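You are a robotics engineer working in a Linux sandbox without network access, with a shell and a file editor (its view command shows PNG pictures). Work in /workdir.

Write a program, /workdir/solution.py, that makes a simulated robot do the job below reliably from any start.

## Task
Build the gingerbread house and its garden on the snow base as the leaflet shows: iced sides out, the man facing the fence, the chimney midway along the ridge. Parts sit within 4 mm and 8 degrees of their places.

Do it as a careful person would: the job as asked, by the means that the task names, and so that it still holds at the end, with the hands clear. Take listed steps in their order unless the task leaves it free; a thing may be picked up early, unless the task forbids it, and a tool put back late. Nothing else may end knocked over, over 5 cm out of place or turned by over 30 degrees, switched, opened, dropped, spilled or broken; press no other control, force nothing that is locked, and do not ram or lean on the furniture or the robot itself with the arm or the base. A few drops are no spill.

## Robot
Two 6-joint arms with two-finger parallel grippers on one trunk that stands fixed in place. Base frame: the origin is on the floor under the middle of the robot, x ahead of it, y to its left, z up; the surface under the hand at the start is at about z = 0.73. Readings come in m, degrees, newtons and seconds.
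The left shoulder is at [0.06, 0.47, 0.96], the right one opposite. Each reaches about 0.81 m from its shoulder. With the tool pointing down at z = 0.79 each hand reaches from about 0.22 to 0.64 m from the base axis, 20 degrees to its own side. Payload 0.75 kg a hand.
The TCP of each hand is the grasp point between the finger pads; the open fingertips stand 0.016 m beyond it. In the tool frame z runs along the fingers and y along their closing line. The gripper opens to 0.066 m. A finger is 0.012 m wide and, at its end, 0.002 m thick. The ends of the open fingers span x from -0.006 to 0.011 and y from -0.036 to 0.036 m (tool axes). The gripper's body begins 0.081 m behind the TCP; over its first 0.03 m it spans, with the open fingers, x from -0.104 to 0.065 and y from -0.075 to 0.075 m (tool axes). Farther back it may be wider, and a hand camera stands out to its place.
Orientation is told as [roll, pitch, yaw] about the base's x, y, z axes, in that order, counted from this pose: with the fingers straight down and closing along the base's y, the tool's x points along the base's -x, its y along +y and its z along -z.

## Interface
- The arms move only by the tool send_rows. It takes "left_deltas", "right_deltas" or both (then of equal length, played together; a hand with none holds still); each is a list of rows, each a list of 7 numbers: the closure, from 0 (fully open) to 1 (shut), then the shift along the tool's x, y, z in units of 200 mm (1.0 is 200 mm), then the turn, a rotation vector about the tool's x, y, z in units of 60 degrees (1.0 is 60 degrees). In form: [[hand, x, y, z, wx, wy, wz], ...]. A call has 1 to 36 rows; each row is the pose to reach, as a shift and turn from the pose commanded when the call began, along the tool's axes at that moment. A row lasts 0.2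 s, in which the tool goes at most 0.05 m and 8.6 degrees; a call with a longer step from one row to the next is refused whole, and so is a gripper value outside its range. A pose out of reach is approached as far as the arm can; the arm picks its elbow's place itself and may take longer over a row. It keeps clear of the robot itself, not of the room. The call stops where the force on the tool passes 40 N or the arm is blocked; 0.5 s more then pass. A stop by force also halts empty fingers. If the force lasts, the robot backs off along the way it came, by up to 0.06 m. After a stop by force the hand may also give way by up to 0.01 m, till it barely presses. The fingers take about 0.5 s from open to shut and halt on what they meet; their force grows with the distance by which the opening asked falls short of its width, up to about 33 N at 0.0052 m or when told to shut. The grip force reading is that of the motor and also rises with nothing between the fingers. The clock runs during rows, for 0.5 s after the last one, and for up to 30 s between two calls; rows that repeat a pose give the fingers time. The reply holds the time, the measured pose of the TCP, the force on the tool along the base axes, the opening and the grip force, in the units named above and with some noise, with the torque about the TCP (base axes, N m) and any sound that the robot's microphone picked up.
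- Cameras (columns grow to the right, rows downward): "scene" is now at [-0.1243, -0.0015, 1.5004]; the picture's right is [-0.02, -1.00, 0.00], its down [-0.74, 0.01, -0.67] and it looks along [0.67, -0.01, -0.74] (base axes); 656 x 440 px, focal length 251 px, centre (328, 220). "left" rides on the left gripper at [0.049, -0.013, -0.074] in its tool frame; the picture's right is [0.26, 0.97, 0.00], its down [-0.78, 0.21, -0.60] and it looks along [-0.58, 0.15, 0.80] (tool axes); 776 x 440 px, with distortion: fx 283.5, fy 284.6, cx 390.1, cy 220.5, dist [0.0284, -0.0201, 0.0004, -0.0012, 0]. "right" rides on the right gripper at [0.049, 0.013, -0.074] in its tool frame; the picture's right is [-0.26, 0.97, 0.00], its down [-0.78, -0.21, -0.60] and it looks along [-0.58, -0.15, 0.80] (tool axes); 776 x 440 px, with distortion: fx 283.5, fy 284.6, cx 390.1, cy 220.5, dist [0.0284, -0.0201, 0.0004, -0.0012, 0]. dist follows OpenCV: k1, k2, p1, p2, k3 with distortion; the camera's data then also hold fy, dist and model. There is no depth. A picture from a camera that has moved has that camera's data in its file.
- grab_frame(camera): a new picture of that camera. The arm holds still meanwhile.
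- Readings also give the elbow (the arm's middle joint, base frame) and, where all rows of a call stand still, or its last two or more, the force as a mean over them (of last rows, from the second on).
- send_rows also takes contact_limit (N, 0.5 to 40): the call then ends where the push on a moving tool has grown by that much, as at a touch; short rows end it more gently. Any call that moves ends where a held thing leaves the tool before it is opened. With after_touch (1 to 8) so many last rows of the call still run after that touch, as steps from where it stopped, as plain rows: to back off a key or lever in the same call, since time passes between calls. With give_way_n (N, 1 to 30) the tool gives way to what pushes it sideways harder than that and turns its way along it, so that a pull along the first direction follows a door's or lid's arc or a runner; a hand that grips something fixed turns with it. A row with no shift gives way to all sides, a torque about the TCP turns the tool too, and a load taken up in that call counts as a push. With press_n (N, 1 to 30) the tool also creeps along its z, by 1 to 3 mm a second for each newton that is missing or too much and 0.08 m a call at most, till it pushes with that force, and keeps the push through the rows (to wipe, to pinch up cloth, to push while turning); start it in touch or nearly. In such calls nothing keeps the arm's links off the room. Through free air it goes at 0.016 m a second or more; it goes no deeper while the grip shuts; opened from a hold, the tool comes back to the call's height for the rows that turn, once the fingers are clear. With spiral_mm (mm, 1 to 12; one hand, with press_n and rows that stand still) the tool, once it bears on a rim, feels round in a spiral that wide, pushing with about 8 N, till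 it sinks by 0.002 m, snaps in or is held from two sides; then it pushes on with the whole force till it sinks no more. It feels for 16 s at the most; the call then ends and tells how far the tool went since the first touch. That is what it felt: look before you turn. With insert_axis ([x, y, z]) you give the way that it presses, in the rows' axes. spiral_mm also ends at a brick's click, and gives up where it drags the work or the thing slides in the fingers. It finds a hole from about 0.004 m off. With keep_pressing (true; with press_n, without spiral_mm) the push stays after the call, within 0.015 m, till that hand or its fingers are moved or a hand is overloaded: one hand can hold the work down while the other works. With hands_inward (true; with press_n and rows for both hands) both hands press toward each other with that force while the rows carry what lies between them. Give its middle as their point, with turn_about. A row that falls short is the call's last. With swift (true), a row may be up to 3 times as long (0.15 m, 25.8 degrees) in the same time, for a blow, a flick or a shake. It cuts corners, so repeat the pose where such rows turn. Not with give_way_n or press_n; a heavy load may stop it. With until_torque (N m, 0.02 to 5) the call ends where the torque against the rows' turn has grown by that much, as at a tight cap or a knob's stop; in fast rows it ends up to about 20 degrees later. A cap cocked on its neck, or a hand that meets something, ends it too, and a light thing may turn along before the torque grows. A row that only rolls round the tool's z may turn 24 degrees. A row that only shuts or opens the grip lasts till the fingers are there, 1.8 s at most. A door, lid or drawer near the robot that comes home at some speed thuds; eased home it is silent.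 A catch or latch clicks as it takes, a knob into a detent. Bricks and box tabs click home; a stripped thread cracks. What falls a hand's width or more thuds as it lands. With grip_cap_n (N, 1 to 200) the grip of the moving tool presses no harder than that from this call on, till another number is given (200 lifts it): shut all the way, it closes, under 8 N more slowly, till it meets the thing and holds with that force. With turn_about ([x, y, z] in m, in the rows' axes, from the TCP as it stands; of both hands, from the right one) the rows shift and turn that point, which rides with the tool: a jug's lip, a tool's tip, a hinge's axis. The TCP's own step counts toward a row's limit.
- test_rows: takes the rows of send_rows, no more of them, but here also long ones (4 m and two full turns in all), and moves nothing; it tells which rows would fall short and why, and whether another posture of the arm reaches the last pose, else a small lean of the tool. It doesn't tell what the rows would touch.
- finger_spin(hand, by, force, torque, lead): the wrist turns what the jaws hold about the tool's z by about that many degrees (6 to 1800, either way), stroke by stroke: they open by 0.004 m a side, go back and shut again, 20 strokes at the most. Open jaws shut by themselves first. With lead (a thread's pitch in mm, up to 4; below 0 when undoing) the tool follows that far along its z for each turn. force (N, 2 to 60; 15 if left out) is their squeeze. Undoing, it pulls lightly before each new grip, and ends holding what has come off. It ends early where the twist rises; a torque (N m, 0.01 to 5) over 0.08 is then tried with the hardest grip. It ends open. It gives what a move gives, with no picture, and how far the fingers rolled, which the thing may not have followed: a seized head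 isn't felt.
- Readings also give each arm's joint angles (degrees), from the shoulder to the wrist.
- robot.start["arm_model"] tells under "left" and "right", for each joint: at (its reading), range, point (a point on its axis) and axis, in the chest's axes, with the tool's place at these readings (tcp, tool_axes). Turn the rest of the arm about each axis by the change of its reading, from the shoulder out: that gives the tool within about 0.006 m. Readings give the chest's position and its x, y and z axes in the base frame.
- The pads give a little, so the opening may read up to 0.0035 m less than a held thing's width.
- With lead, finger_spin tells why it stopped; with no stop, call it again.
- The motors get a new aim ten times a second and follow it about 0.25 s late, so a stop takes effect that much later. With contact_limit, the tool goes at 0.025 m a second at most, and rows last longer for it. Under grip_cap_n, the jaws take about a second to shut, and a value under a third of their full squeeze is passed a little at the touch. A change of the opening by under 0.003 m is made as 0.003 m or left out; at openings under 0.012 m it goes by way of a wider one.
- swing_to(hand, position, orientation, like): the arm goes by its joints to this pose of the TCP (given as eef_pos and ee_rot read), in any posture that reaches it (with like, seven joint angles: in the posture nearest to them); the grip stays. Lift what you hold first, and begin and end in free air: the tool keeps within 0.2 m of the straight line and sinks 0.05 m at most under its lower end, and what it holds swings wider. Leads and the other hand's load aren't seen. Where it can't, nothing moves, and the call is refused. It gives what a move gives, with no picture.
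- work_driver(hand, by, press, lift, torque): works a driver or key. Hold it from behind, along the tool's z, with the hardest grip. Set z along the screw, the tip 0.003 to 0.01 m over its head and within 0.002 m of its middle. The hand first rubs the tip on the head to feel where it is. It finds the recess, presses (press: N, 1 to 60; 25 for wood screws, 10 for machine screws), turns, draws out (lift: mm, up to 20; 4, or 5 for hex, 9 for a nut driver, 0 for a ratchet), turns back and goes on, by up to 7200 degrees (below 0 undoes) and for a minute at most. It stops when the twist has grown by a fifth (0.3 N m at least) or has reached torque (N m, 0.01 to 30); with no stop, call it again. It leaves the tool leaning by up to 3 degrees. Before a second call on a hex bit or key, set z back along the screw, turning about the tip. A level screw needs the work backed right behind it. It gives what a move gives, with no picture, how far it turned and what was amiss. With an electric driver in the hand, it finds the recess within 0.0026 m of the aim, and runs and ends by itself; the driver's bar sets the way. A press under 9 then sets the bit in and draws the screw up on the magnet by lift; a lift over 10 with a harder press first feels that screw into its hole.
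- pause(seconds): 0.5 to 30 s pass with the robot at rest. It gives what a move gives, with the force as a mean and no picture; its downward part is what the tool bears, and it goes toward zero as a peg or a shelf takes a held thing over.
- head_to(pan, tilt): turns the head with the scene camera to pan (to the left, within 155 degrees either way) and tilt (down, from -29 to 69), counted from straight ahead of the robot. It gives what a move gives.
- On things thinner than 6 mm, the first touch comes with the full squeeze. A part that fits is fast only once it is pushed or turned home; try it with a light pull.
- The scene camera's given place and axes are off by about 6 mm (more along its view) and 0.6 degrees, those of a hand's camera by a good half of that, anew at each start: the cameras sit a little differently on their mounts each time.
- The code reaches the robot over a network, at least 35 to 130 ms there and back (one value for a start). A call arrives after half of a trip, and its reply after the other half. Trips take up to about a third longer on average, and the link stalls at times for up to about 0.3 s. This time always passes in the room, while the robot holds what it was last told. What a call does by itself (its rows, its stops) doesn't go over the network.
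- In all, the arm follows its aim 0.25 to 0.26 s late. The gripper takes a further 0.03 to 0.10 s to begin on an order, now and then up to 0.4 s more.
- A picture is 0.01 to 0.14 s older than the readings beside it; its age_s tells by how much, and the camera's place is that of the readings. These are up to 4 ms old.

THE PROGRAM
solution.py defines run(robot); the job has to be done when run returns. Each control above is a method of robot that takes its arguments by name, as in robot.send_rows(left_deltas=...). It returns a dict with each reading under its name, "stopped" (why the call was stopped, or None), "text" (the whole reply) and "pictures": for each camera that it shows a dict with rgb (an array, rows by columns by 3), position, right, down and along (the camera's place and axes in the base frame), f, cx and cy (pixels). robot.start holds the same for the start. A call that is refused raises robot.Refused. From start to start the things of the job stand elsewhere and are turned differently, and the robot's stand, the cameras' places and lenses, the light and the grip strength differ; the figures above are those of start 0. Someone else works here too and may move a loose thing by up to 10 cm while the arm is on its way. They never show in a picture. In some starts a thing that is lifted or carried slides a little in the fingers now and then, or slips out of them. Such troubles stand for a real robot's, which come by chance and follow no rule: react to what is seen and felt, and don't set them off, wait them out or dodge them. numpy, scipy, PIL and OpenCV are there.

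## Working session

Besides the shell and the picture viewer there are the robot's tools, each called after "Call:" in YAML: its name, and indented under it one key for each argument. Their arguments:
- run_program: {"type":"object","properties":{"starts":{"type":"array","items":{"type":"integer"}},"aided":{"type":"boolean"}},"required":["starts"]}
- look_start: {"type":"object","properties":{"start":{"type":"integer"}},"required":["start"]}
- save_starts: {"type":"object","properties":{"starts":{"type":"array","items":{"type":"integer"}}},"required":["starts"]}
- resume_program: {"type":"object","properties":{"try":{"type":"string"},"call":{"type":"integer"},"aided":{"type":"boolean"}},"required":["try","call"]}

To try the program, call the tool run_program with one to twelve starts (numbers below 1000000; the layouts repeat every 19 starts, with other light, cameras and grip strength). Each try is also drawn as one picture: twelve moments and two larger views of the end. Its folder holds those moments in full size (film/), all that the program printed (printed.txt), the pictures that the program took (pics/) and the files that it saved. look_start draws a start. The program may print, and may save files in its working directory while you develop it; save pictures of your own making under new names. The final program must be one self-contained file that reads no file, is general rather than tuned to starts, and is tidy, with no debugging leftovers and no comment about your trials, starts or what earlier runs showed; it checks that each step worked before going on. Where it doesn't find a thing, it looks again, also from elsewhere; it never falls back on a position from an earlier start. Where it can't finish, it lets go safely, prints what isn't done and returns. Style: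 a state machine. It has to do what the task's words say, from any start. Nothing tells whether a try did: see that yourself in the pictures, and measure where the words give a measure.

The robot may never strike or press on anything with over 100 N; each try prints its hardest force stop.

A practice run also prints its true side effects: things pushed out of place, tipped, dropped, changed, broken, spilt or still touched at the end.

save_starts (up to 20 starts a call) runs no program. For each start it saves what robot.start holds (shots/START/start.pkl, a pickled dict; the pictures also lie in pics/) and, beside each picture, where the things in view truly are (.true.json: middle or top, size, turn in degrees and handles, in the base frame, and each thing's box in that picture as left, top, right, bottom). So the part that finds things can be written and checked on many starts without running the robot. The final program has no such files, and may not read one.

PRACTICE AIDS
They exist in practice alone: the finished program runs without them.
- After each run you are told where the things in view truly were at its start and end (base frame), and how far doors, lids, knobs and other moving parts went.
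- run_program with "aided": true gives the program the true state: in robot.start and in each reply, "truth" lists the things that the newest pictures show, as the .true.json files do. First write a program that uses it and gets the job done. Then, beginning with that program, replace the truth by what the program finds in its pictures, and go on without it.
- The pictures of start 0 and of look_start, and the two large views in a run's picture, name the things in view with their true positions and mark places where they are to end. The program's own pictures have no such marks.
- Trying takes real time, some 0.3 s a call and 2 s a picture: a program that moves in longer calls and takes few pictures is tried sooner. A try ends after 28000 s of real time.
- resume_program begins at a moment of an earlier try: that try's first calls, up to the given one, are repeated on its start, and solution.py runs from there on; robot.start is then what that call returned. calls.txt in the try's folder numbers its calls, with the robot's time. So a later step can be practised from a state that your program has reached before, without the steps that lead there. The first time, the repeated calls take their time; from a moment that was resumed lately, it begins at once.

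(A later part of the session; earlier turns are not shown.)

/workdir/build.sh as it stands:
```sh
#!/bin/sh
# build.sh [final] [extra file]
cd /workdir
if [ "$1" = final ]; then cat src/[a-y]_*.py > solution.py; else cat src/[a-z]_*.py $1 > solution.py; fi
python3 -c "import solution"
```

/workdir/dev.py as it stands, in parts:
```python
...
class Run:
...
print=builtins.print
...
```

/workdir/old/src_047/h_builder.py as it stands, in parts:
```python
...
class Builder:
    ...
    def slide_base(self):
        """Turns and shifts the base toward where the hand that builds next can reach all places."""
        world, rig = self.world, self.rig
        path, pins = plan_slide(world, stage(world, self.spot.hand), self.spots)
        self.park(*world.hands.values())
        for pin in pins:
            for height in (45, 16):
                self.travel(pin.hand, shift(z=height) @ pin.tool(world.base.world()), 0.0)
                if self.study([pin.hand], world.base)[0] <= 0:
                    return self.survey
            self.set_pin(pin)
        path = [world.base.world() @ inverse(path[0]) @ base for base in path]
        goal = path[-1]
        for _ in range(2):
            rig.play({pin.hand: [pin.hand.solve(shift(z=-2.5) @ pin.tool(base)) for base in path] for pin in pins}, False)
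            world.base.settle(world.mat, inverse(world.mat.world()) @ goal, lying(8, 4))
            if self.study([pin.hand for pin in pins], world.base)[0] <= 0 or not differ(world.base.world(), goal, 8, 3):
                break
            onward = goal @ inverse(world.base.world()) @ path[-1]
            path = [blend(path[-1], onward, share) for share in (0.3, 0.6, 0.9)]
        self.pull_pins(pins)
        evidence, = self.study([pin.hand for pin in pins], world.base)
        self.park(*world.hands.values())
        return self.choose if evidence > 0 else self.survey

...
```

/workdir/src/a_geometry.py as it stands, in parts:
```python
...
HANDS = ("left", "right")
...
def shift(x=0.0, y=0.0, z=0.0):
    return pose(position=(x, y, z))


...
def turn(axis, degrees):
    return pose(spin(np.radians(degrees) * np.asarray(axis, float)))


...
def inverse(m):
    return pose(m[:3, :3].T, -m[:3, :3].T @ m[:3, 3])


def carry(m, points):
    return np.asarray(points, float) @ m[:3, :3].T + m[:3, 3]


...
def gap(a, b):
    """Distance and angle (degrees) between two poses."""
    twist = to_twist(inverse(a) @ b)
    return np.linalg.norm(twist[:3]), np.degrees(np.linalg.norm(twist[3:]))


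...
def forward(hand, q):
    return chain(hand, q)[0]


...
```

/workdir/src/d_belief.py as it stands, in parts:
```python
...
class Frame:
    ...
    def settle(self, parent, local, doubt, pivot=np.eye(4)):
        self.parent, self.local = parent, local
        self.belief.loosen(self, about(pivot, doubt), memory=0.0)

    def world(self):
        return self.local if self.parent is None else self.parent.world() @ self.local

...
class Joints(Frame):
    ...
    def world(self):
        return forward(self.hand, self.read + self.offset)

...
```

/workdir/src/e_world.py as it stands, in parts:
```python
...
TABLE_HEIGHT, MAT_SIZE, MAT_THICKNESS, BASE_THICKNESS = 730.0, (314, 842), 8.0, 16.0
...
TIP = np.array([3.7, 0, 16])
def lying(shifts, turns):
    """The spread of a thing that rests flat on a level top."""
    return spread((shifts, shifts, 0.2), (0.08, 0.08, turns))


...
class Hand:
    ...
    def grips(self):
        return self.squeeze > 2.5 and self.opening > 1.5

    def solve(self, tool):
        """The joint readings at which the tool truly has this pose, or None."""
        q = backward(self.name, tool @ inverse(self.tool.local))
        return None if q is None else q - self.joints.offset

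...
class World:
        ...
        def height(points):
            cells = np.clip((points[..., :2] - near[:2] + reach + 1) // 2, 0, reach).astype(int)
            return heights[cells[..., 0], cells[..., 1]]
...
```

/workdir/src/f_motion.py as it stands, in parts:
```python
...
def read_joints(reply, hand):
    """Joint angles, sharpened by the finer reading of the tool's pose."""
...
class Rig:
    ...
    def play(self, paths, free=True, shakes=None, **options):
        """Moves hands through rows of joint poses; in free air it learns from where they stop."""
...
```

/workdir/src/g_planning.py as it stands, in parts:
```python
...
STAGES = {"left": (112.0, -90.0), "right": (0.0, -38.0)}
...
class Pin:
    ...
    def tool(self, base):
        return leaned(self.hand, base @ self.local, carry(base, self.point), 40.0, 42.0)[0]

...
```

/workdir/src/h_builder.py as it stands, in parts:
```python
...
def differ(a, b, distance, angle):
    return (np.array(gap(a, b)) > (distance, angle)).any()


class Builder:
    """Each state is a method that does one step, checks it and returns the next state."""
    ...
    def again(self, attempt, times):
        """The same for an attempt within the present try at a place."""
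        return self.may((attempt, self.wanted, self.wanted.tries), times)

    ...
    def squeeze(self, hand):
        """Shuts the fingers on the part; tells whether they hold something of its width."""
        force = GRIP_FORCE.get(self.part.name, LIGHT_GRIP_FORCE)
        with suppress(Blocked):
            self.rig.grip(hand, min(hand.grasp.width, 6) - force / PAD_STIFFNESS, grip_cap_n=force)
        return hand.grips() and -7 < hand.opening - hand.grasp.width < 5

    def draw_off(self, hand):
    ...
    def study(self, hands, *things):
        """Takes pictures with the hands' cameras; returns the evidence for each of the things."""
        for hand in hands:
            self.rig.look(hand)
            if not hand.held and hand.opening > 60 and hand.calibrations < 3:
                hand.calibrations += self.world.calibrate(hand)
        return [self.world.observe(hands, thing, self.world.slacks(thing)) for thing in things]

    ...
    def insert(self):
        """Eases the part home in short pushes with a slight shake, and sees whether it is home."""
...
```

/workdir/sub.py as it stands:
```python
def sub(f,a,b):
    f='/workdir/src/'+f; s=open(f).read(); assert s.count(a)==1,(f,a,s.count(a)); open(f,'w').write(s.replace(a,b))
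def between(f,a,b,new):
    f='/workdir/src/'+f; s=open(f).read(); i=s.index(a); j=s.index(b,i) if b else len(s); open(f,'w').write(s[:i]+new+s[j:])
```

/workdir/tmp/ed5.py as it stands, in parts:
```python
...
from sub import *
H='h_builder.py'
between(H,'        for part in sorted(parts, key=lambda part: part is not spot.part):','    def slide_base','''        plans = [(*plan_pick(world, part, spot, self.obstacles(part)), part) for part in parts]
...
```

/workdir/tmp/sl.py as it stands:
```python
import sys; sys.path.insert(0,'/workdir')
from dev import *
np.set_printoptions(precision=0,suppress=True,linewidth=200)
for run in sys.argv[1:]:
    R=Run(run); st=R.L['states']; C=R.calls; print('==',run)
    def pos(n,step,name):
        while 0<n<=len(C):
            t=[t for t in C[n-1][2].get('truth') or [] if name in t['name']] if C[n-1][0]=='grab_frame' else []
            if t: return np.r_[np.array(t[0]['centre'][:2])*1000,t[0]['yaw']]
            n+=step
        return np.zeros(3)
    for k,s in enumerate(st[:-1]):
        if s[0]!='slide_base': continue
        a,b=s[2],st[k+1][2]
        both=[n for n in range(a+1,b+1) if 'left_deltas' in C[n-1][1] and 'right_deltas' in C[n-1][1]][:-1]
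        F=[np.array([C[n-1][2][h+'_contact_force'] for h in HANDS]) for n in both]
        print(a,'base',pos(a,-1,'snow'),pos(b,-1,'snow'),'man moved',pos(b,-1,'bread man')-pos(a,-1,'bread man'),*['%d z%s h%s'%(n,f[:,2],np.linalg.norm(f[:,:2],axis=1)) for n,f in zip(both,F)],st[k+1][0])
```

```bash
cd /workdir; sed -n 555,586p src/g_planning.py; python3 tmp/sl.py 049_start117 049_start118 049_start120 049_start125 049_start115 049_start119 2>&1 | cut -c1-260
```

```text
                   and all(np.linalg.norm(point - old) > 25 for old in self.patches)]
        self.patches += patches[:1]
        return bool(patches)


# The base is slid into each arm's reach by shut finger tips that sit in two of its free slots.

PINS = {side: [np.array([side * 106, -40, -6.0]), np.array([side * 68, -95, -6.0])] for side in (-1, 1)}
STAGES = {"left": (112.0, -90.0), "right": (0.0, -38.0)}


def stage(world, name):
    """Where the base has to be for one hand to build on it."""
    mat, (y, yaw) = world.mat.world(), STAGES[name]
    x = max(425.0, mat[0, 3] - MAT_SIZE[0] / 2 + 68)
    return shift(x, y, mat[2, 3] + BASE_THICKNESS) @ turn(Z, yaw)


def slide_path(world, start, goal, swing):
    """Poses of the base on its way to a goal's position, turning by a swing and keeping between the racks."""
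    low, high = (pick(carry(world.racks[name].world(), world.racks[name].hull.corners)[:, 1])
                 for pick, name in ((max, "garden rack"), (min, "plate rack")))
    count, path = int(max(abs(swing) / 4, gap(start, goal)[0] / 9)) + 2, []
    for k in np.linspace(0, 1, count):
        turned = turn(Z, swing * k) @ pose(start[:3, :3])
        half = carry(turned, world.base.hull.corners)[:, 1].max() + 8
        x, y, z = start[:3, 3] + (goal[:3, 3] - start[:3, 3]) * (k, k, 0)
        path.append(shift(x, y + (np.clip(y, low + half, high - half) - y) * min(1, 6 * k), z) @ turned)
    return path


class Pin:
== 049_start117
18 base [546.  36.  90.] [452.  75.  35.] man moved [0. 0. 0.] 34 z[-2.  6.] h[ 3. 10.] 37 z[-2.  8.] h[ 1. 14.] choose
44 base [452.  75.  35.] [445. 118.  -9.] man moved [0. 0. 0.] 58 z[13.  4.] h[ 5. 13.] 61 z[4. 3.] h[ 5. 12.] choose
68 base [445. 118.  -9.] [505. 160. -32.] man moved [22. 42. -7.] 81 z[10.  2.] h[10.  5.] survey
106 base [505. 160. -32.] [485. 133. -63.] man moved [0. 0. 0.] 123 z[4. 1.] h[4. 4.] survey
148 base [485. 133. -63.] [458. 113. -84.] man moved [0. 0. 0.] 163 z[-3.  4.] h[7. 8.] 166 z[ 2. -2.] h[5. 9.] choose
299 base [458. 113. -84.] [444.  49. -59.] man moved [  3. -10.   2.] 315 z[ 8. 15.] h[16. 13.] survey
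340 base [444.  49. -59.] [449.  39. -36.] man moved [1. 0. 0.] 353 z[8. 8.] h[12. 13.] 356 z[8. 7.] h[11. 10.] choose
363 base [449.  39. -36.] [449.  39. -36.] man moved [0. 0. 0.] 377 z[-2. -3.] h[5. 7.] choose
384 base [449.  39. -36.] [448.  39. -37.] man moved [0. 0. 0.] 397 z[ 1. -2.] h[5. 8.] choose
404 base [448.  39. -37.] [447.  39. -37.] man moved [0. 0. 0.] 419 z[-2. -5.] h[5. 7.] choose
426 base [447.  39. -37.] [447.  39. -37.] man moved [0. 0. 0.] 439 z[-2. -2.] h[6. 5.] choose
== 049_start118
18 base [ 471.   28. -131.] [448. 108. -90.] man moved [0. 0. 0.] 32 z[-1.  4.] h[ 9. 10.] 35 z[-2.  3.] h[ 9. 12.] choose
215 base [448. 107. -90.] [451.   8. -38.] man moved [0. 0. 0.] 233 z[5. 3.] h[8. 9.] 236 z[4. 3.] h[9. 9.] choose
== 049_start120
18 base [371. 117. -88.] [420. 110. -90.] man moved [ 1. -1.  0.] 31 z[12.  5.] h[14. 11.] choose
205 base [420. 109. -90.] [430.  -2. -40.] man moved [0. 0. 0.] 221 z[2. 5.] h[7. 9.] 224 z[2. 5.] h[ 8. 12.] choose
== 049_start125
18 base [449.  89. -38.] [432. 108. -87.] man moved [0. 0. 0.] 33 z[7. 4.] h[8. 5.] 36 z[10.  0.] h[12.  5.] choose
205 base [431. 108. -87.] [427.   6. -40.] man moved [0. 0. 0.] 220 z[4. 5.] h[9. 9.] choose
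== 049_start115
18 base [520.   6. -64.] [447. 108. -90.] man moved [0. 0. 0.] 33 z[-4.  4.] h[9. 7.] 36 z[-4.  4.] h[9. 5.] choose
176 base [447. 108. -90.] [451.  -3. -40.] man moved [0. 0. 0.] 192 z[5. 4.] h[9. 7.] 195 z[3. 3.] h[7. 9.] choose
== 049_start119
18 base [412. -55.   6.] [426. 104. -90.] man moved [0. 0. 0.] 31 z[8. 2.] h[9. 7.] 34 z[4. 2.] h[7. 7.] choose
230 base [425. 104. -90.] [420.   2. -42.] man moved [0. 0. 0.] 245 z[0. 4.] h[ 5. 10.] 248 z[8. 5.] h[12. 13.] choose
```

```bash
cd /workdir; cat dev.py | head -80; cat src/z_dev.py | sed -n 1,60p | cut -c1-170
```

```text
import glob,pickle,time,os
_d=os.path.dirname(os.path.abspath(__file__))
for _f in sorted(glob.glob(_d+'/src/[a-z]_*.py')): exec(compile(open(_f).read(),_f,'exec'))
np.set_printoptions(precision=2,suppress=True,linewidth=200)
def save(n,im): cv2.imwrite('/workdir/tmp/'+n,np.ascontiguousarray(im[:,:,::-1]))
def canvas(view,k=2): return cv2.resize(view.rgb.astype(np.uint8),None,fx=k,fy=k,interpolation=cv2.INTER_CUBIC)
def draw(im,m,k=2):
    px=m.outline.project(m.place)[0]; fit=getattr(m,'fitting',np.zeros(len(px),bool))
    if len(fit)!=len(px): fit=np.zeros(len(px),bool)
    for p,f in zip(px,fit): cv2.circle(im,tuple(int(v) for v in np.rint(((p+.5)*k-.5)*8)),8,(0,255,0) if f else (255,0,255),-1,cv2.LINE_AA,3)
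def tile(ims,nc,flip=False):
    ims=[np.ascontiguousarray(i[::-1,::-1]) if flip else i for i in ims]
    while len(ims)%nc: ims.append(ims[0]*0)
    return np.vstack([np.hstack(ims[r:r+nc]) for r in range(0,len(ims),nc)])
def info(m): return 'q%.2f s%.0f/%.0f z%.1f'%(m.quality,m.support,m.expected_support,getattr(m,'surprise',-1))
def brief(M): return np.r_[M[:3,3],np.degrees(to_twist(M)[3:])]
def rectify(v,CO,ext,res,z=0):
    U,V=np.meshgrid(np.arange(ext[0],ext[1],res),np.arange(ext[3],ext[2],-res)); pc=carry(CO,np.stack([U,V,U*0+z],-1))
    uv=v.pixels(pc).astype(np.float32); uv[(pc[...,2]<10)|(np.abs(pc[...,:2]).max(-1)>1.7*pc[...,2])]=-10
    return cv2.remap(v.rgb.astype(np.uint8),uv[...,0],uv[...,1],cv2.INTER_CUBIC)
def grid(im,ext,res,step=10):
    im=np.ascontiguousarray(im); o=im.copy()
    for u in np.arange(np.ceil(ext[0]/step)*step,ext[1],step):
        x=int(round((u-ext[0])/res)); cv2.line(o,(x,0),(x,9999),(0,255,255),1)
        for a in (im,o): cv2.putText(a,'%d'%u,(x+2,12),0,0.4,(255,255,0),1)
    for w in np.arange(np.ceil(ext[2]/step)*step,ext[3],step):
        y=int(round((ext[3]-w)/res)); cv2.line(o,(0,y),(9999,y),(0,255,255),1)
        for a in (im,o): cv2.putText(a,'%d'%w,(2,y-2),0,0.4,(255,255,0),1)
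    return cv2.addWeighted(im,0.7,o,0.3,0)
import json
class Run:
    def __init__(s,name):
        s.name=name; s.L=pickle.load(open(f'/workdir/runs/{name}/log.pkl','rb')); s.calls=s.L['calls']; s.obs=s.L['obs']
        fs=sorted([f for f in glob.glob(f'/workdir/runs/{name}/pics/*.png') if '/000_' not in f],key=lambda f:int(f.split('/')[-1].split('_')[0]))
        s.files=dict(zip([i+1 for i,c in enumerate(s.calls) if c[0]=='grab_frame'][::-1],fs[::-1]))
    def camera(s,n): return s.calls[n-1][1]['camera']
    def picture(s,n): return dict(s.calls[n-1][2]['pictures'][s.camera(n)],rgb=cv2.imread(s.files[n])[:,:,::-1] if n in s.files else np.zeros((440,656 if s.camera(n)=="scene" else 776,3)))
    def view(s,n): return View(s.picture(n))
    def state(s,n): return [x for x in s.L['states'] if x[2]<n][-1][:2]
    def snaps(s): return list(s.L['snaps'])
    def builder(s,n,name=None):
        key=[k for k in s.L['snaps'] if k[0]<=n and name in (None,k[1])][-1]
        return restore(s.L['snaps'][key],None,lambda who,k: s.view(k) if k else None)
print=builtins.print
np.set_printoptions(precision=2,suppress=True,linewidth=200)
# ================================================================ development recorder
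import pickle, time, traceback, sys, builtins, io, zlib, base64
np.set_printoptions(precision=1, suppress=True, linewidth=200)
LOG = dict(calls=[], obs=[], states=[], snaps={})
TRUTH = {}
NOTES = []
_T0 = time.time()
_out = None


def print(*a, **k):
    global _out
    if _out is None: _out = open('trace.txt', 'w')
    builtins.print(*a, file=_out, flush=True)
    if a and a[0] == 'blocked:' and not isinstance(a[1], Blocked): builtins.print(traceback.format_exc(), file=_out, flush=True); NOTES.append('EXC')
    if a and str(a[0]).startswith(('blocked', 'not done')): NOTES.append('%s %s' % (TAP.n, ' '.join(map(str, a)).replace('blocked: ', '')[:34])) if not globals().get('PAR


class Tap:
    def __init__(s, robot):
        s.robot, s.start, s.Refused, s.n, s.t = robot, robot.start, robot.Refused, 0, 0
        LOG['start'] = s.strip(robot.start)

    def strip(s, r):
        r = dict(r)
        if r.get('pictures'): r['pictures'] = {c: {k: v for k, v in p.items() if k != 'rgb'} for c, p in r['pictures'].items()}
        return r

    def __getattr__(s, name):
        if name.startswith('__'): raise AttributeError(name)
        def f(**kw):
            r = getattr(s.robot, name)(**kw); s.n += 1; s.t = r.get('t', s.t)
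            LOG['calls'].append((name, kw, s.strip(r)))
            if name == 'grab_frame': LAST[kw['camera']] = s.n
            if r.get('truth'): TRUTH['now'] = r['truth']; TRUTH['n'] = s.n
            if r.get('stopped'): print('   STOP', s.n, r['stopped'])
            for l in r.get('text', '').split('\n'):
                if 'heard' in l: print('   TEXT', s.n, l); NOTES.append('%d %s' % (s.n, l[7:22]))
            return r
        return f


LAST = {}
def _brief(M): return np.r_[M[:3, 3], np.degrees(to_twist(M)[3:])]
def _who(sight): return getattr(sight, 'name', 'scene')


def _true_error(spot, truth):
    """True offset of the part nearest to a spot, in the base's frame: x y z, yaw, tilt."""
    b = [t for t in truth if t['name'] == 'snow base']
    if not b: return None
    B = shift(*np.array(b[0]['centre']) * 1000 + (0, 0, 8)) @ turn(Z, b[0]['yaw'])
    key = {'wall': 'side wall', 'man': 'gingerbread man'}.get(spot.kind, spot.kind)
    pts = np.vstack([p.cloud(5.0) for p in SHAPES[spot.kind]]); want = carry(spot.local, (pts.min(0) + pts.max(0)) / 2)
    c = [(np.linalg.norm(d), d, t) for t in truth if key in t['name'] for d in [carry(inverse(B), np.array(t['centre']) * 1000) - want]]
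    if not c: return None
    n, d, t = min(c, key=lambda e: e[0])
    if spot.kind == 'lollipop' and n > 190: return None
    return np.r_[d, wrap(2 * (t['yaw'] - b[0]['yaw'] - heading(spot.local))) / 2 * (spot.kind != 'lollipop'), t['tilt']]
```

```bash
cd /workdir; cat > tmp/pin.py <<'E'
import sys; sys.path.insert(0,'/workdir')
from dev import *
np.set_printoptions(precision=1,suppress=True,linewidth=200)
R=Run(sys.argv[1]); C=R.calls
for n in range(int(sys.argv[2]),int(sys.argv[3])+1):
    name,kw,r=C[n-1]
    if name=='grab_frame': print(n,'grab',kw['camera']); continue
    s=[]
    for h in HANDS:
        if h+'_deltas' in kw:
            T=forward(h,read_joints(r,h)); 
            s.append('%s rows%d tip%s tilt%.0f F%s'%(h[0],len(kw[h+'_deltas']),carry(T,TIP),np.degrees(np.arccos(-T[2,2])),np.array(r[h+'_contact_force'])))
    print(n,*s,r.get('stopped') or '')
E
python3 tmp/pin.py 049_start117 69 84; echo; python3 tmp/pin.py 049_start117 300 318; grep -n "slide\|pin" runs/049_start117/trace.txt | head -20
```

```text
69 l rows18 tip[342.2 108.5 791. ] tilt14 F[-1.1  1.4  1.4] 
70 grab left
71 l rows1 tip[342.6 109.5 762.4] tilt15 F[ 0.6 -0.2  0.6] 
72 grab left
73 l rows2 tip[344.1 110.4 754.1] tilt16 F[-1.8  2.6  0.6] 
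74 l rows3 tip[343.7 109.8 746.3] tilt16 F[-3.6  4.9  7.4] 
75 r rows23 tip[496.9  11.1 792.1] tilt24 F[-4.7 -5.1  1.1] 
76 grab right
77 r rows1 tip[497.2  11.8 764.1] tilt24 F[-4.7 -4.7  1.1] 
78 grab right
79 r rows2 tip[498.1  12.9 758.2] tilt24 F[-5.7 -4.8  1.3] 
80 r rows5 tip[499.1  13.9 750.6] tilt25 F[ 1.8 -0.5  4. ] 
81 l rows22 tip[390.9 185.5 751.1] tilt15 F[-8.2 -5.7 10. ] r rows22 tip[353.7  30.2 749.6] tilt16 F[-3.8 -3.6  1.7] 
82 grab left
83 grab right
84 l rows7 tip[393.3 186.3 786.3] tilt14 F[ 0.6  0.6 -3.4] r rows7 tip[355.3  30.  784. ] tilt16 F[ 0.9 -0.2 -2.8] 

300 l rows19 tip[ 230.2  518.9 1034.3] tilt4 F[2.  0.2 2.3] 
301 r rows19 tip[ 244.6 -514.2 1032.4] tilt2 F[ 1.9 -0.4  1.7] 
302 l rows16 tip[405.8 220.5 790.4] tilt12 F[-3.1  2.   1.3] 
303 grab left
304 l rows1 tip[404.6 219.4 763.5] tilt13 F[ 1.1 -0.6  1.6] 
305 grab left
306 l rows3 tip[404.8 217.7 754.7] tilt13 F[-1.5  0.6  2.1] 
307 l rows3 tip[405.  217.4 745.7] tilt13 F[-2.8  2.3  5.4] 
308 r rows23 tip[369.5  34.7 793.2] tilt16 F[-3.3 -4.7  0.5] 
309 grab right
310 r rows1 tip[371.   35.6 765.4] tilt16 F[1.  0.6 1.7] 
311 grab right
312 r rows2 tip[372.3  33.8 758.1] tilt15 F[0.6 0.9 1.6] 
313 r rows1 tip[369.7  33.5 754.7] tilt15 F[1.7 0.8 0.9] 
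314 r rows2 tip[370.8  34.2 749.7] tilt15 F[-4.6 -8.4  6.5] 
315 l rows14 tip[367.8 124.8 743.1] tilt11 F[ 3.3 15.3  8.3] r rows14 tip[441.5 -61.7 760. ] tilt17 F[-9.6 -9.  15.1] 
316 grab left
317 grab right
318 l rows7 tip[388.7 145.2 782.6] tilt11 F[ 0.4 -1.2 -3.1] r rows7 tip[444.  -62.1 807.6] tilt17 F[ 0.2  0.  -2. ] 
```

```bash
cd /workdir; cp -r src old/src_049; cat > tmp/e.py <<'E'
import sys; sys.path.insert(0,'/workdir')
from sub import *
between('g_planning.py','def stage(world, name):','class Pin:','''def sidestep(world, base):
    """How far along y the base has to go from a pose to be clear of both racks."""
    low, high = (pick(carry(world.racks[name].world(), world.racks[name].hull.corners)[:, 1])
                 for pick, name in ((max, "garden rack"), (min, "plate rack")))
    half = carry(base, world.base.hull.corners)[:, 1].max() - base[1, 3] + 8
    return np.clip(base[1, 3], low + half, high - half) - base[1, 3]


def stage(world, name):
    """Where the base has to be for one hand to build on it."""
    mat, (y, yaw) = world.mat.world(), STAGES[name]
    base = shift(max(425.0, mat[0, 3] - MAT_SIZE[0] / 2 + 68), y, mat[2, 3] + BASE_THICKNESS) @ turn(Z, yaw)
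    return shift(y=sidestep(world, base)) @ base


def slide_path(world, start, goal, swing):
    """Poses of the base on its way to a goal's position, turning by a swing and keeping between the racks."""
    shares = np.linspace(0, 1, int(max(abs(swing) / 4, gap(start, goal)[0] / 9)) + 2)
    straight = [shift(*(goal - start)[:2, 3] * k) @ start @ turn(Z, swing * k) for k in shares]
    return [shift(y=sidestep(world, base) * min(1, 6 * k)) @ base for k, base in zip(shares, straight)]


''')
sub('h_builder.py','''        return hand.grips() and -7 < hand.opening - hand.grasp.width < 5
''','''        askew = np.degrees(np.arcsin(np.linalg.norm(np.cross(hand.tool.world()[:3, 1], closing))))
        return hand.grips() and -7 < hand.opening - hand.grasp.width < 5 + 0.4 * askew
''')
E
cat sub.py; sed -n 203,232p src/g_planning.py; sed -n 321,350p src/g_planning.py
```

```text
def sub(f,a,b):
    f='/workdir/src/'+f; s=open(f).read(); assert s.count(a)==1,(f,a,s.count(a)); open(f,'w').write(s.replace(a,b))
def between(f,a,b,new):
    f='/workdir/src/'+f; s=open(f).read(); i=s.index(a); j=s.index(b,i) if b else len(s); open(f,'w').write(s[:i]+new+s[j:])


class Grasp:
    """The tool's pose in a part's frame, and the part's width between the fingers.

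    The tool may lean by `give` degrees to reach the part, and `sink` so far beyond it as to feel
    the top that it lies on. Only a `final` grasp puts a part in its place.
    """

    def __init__(self, tool, width, cost, play=16.0, give=0.0, sink=0.0, final=False):
        self.tool, self.width, self.cost, self.opening = tool, width, cost, width + play
        self.give, self.sink, self.final = give, sink, final

    def depth(self, part):
        """How far the fingers reach over the part."""
        points = carry(inverse(self.tool), part.hull.skin)
        return TIP[2] - points[np.abs(points[:, 0]) < 30, 2].min()

    def sweep(self):
        """The gripper on the part, and on its way to and from it."""
        return [solid for back, opening in ((0, self.width), (0, self.opening), (25, self.opening))
                for solid in gripper(self.tool @ shift(z=-back), opening)]


ON_BALL = shift(-TIP[0], 0, -10)


def pinch(tips, bearing, facing):
    """The tool with its tips at a point of a plate's faces; at a bearing of 0 it comes from the top."""
    return shift(*tips) @ turn(Z, bearing) @ turn(X, 90) @ turn(Z, facing) @ shift(*-TIP)
def taking(hand, part, grasp):
    """The tool's pose for taking a part, and its lean: a plate in a slot follows a little of that."""
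    tool = part.world() @ grasp.tool
    return leaned(hand, tool, carry(tool, TIP), grasp.give, 38.0, part.world()[:3, 0]) if grasp.give else (tool, 0.0)


def reaching(hand, part, grasp):
    tool, lean = taking(hand, part, grasp)
    return grasp.cost + strain(hand.solve(tool)) + strain(hand.solve(shift(z=22) @ tool)) / 2 + (lean / 3) ** 2


def squeezing_in(hand, part, grasp, obstacles):
    """The cost of the room round a grasp; fingers that go down to a top need more of it at their sides."""
    tool, spare = taking(hand, part, grasp)[0], {0: 0.0, 6: 1.5 * grasp.sink, 20: 0.0}
    return crowding(min(obstacles.clearance(hand.body(tool @ shift(z=-back), grasp.opening), 9 + more) - more
                        for back, more in spare.items()))


def lifting(world, hand):
    """The way up for a part that lay flat: straight, or slanting away from what stands close to it."""
    part, obstacles = hand.held, Obstacles(scenery(world, [hand.held]))

    def room(way):
        tools = [shift(*way * min(height, 32) + Z * max(height - 32, 0)) @ hand.tool.world()
                 for height in range(16, 120, 16)]
        return min(obstacles.clearance(hand.body(tool) + [(tool @ part.local, [part.hull])], 10) for tool in tools)

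    return max([Z] + [Z + 0.7 * turn(Z, yaw)[:3, 0] for yaw in range(0, 360, 45)], key=room)
```

```bash
cd /workdir; python3 - <<'E'
s=open('tmp/e.py').read()
i=s.index("sub('h_builder.py'")
s=s[:i]+'''sub('h_builder.py','hand.grasp.width < 5\\n','hand.grasp.width < 5 + 0.4 * hand.grasp.give\\n')
sub('h_builder.py','shift(z=-10.5) @ over','shift(z=-11.5) @ over')
sub('h_builder.py',\'\'\'    def pull_pins(self, pins):\'\'\',\'\'\'    def drag(self, lifts, path):
        """Takes the pins along a path of the base in short stretches; one that rides up is pressed down again."""
        base = self.world.base
        for first in range(0, len(path), 4):
            stretch = path[first:first + 4]
            self.rig.play({pin.hand: [pin.hand.solve(shift(z=lift) @ pin.tool(place)) for place in stretch]
                           for pin, lift in lifts.items()}, free=False)
            base.settle(base.parent, inverse(base.parent.world()) @ stretch[-1], lying(8, 4))
            if max(pin.height(base) for pin in lifts) > 0.5:
                return False
            for pin in lifts:
                lifts[pin] -= np.clip(pin.height(base) - pin.seat - 1, -0.3, 2)
        return True

    def pull_pins(self, pins):\'\'\')
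sub('h_builder.py',\'\'\'            if pin.height(base) < -2:
                return
\'\'\',\'\'\'            pin.seat = pin.height(base)
            if pin.seat < -2:
                return
\'\'\')
between('h_builder.py','        goal, lifts = path[-1]','            onward = goal',\'\'\'        goal, lifts = path[-1], {pin: pin.seat - pin.point[2] - 1 for pin in pins}
        for _ in range(2):
            held = self.drag(lifts, path)
            if not held or self.study([pin.hand for pin in pins], world.base)[0] <= 0:
                break
            if not differ(world.base.world(), goal, 8, 3):
                break
\'\'\')
sub('g_planning.py','self.hand, self.point = hand, point','self.hand, self.point, self.seat = hand, point, None')
'''
open('tmp/e.py','w').write(s)
E
python3 tmp/e.py; sed -n '/def slide_base/,/# ---- states: finding/p' src/h_builder.py; grep -n "def shift" -A4 src/a_geometry.py; grep -n "def settle" -A14 src/d_belief.py src/e_world.py | head -40
```

```text
    def slide_base(self):
        """Turns and shifts the base toward where the hand that builds next can reach all places.

        The finger tips barely bear on it meanwhile, or the mat would come along.
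        """
        world, rig = self.world, self.rig
        path, pins = plan_slide(world, stage(world, self.spot.hand), self.spots)
        self.park(*world.hands.values())
        for pin in pins:
            for height in (45, 16):
                self.travel(pin.hand, shift(z=height) @ pin.tool(world.base.world()), 0.0)
                if self.study([pin.hand], world.base)[0] <= 0:
                    return self.survey
            self.set_pin(pin)
        path = [world.base.world() @ inverse(path[0]) @ base for base in path]
        goal, lifts = path[-1], {pin: pin.seat - pin.point[2] - 1 for pin in pins}
        for _ in range(2):
            held = self.drag(lifts, path)
            if not held or self.study([pin.hand for pin in pins], world.base)[0] <= 0:
                break
            if not differ(world.base.world(), goal, 8, 3):
                break
            onward = goal @ inverse(world.base.world()) @ path[-1]
            path = [blend(path[-1], onward, share) for share in (0.3, 0.6, 0.9)]
        self.pull_pins(pins)
        evidence, = self.study([pin.hand for pin in pins], world.base)
        self.park(*world.hands.values())
        return self.choose if evidence > 0 else self.survey

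    # ---- states: finding a part
28:def shift(x=0.0, y=0.0, z=0.0):
29-    return pose(position=(x, y, z))
30-
31-
32-def spin(vector):
src/d_belief.py:45:    def settle(self, parent, local, doubt, pivot=np.eye(4)):
src/d_belief.py-46-        self.parent, self.local = parent, local
src/d_belief.py-47-        self.belief.loosen(self, about(pivot, doubt), memory=0.0)
src/d_belief.py-48-
src/d_belief.py-49-    def world(self):
src/d_belief.py-50-        return self.local if self.parent is None else self.parent.world() @ self.local
src/d_belief.py-51-
src/d_belief.py-52-    def twists(self):
src/d_belief.py-53-        return adjoint(self.world())
src/d_belief.py-54-
src/d_belief.py-55-    def influence(self):
src/d_belief.py-56-        out = np.zeros((6, len(self.belief.covariance))) if self.parent is None else self.parent.influence()
src/d_belief.py-57-        out[:, self.rows] = self.twists()
src/d_belief.py-58-        return out
src/d_belief.py-59-
```

```bash
cd /workdir; cat > tmp/e.py <<'E'
import sys; sys.path.insert(0,'/workdir')
from sub import *
sub('h_builder.py','pin.seat - 1, -0.3, 2)','pin.seat - 0.5, -0.2, 2)')
sub('h_builder.py','''            held = self.drag(lifts, path)
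            if not held or self.study([pin.hand for pin in pins], world.base)[0] <= 0:
                break
            if not differ(world.base.world(), goal, 8, 3):
                break
''','''            seen = self.drag(lifts, path) and self.study([pin.hand for pin in pins], world.base)[0] > 0
            if not seen or not differ(world.base.world(), goal, 8, 3):
                break
''')
sub('h_builder.py','''        """Takes the pins along a path of the base in short stretches; one that rides up is pressed down again."""
''','''        """Takes the pins along a path of the base in short stretches; tells whether they stayed in their slots.

        They barely bear on the base, or the mat would come along; one that rides up is pressed down again.
        """
''')
sub('h_builder.py','''can reach all places.

        The finger tips barely bear on it meanwhile, or the mat would come along.
        """''','''can reach all places."""''')
E
python3 tmp/e.py
cat > exp/x_slide.py <<'E'


PARTIAL = True
def dev_setup(b):
    for s in b.spots:
        if not ('wall' in s.name or 'gable' in s.name or s.name == 'left forked tree half'): s.tries = s.most_tries
    b.attempts['review'] = 2
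_drag = Builder.drag
def _drag2(self, lifts, path):
    l0 = list(lifts.values()); r = _drag(self, lifts, path)
    print('   DRAG', TAP.n, r, 'seat', np.array([p.seat for p in lifts]), 'now', np.array([p.height(self.world.base) for p in lifts]), 'dlift', np.array(list(lifts.values())) - l0)
    return r
Builder.drag = _drag2
E
./build.sh && timeout 500 python3 exp/dry.py 0 -117 1 2>&1 | tail -4 | cut -c1-300; ./build.sh exp/x_slide.py
```

```text
NOTES 475 hand lolli
OFF [] calls 577 t 766.4999999999997 real 31 cpu 34
```

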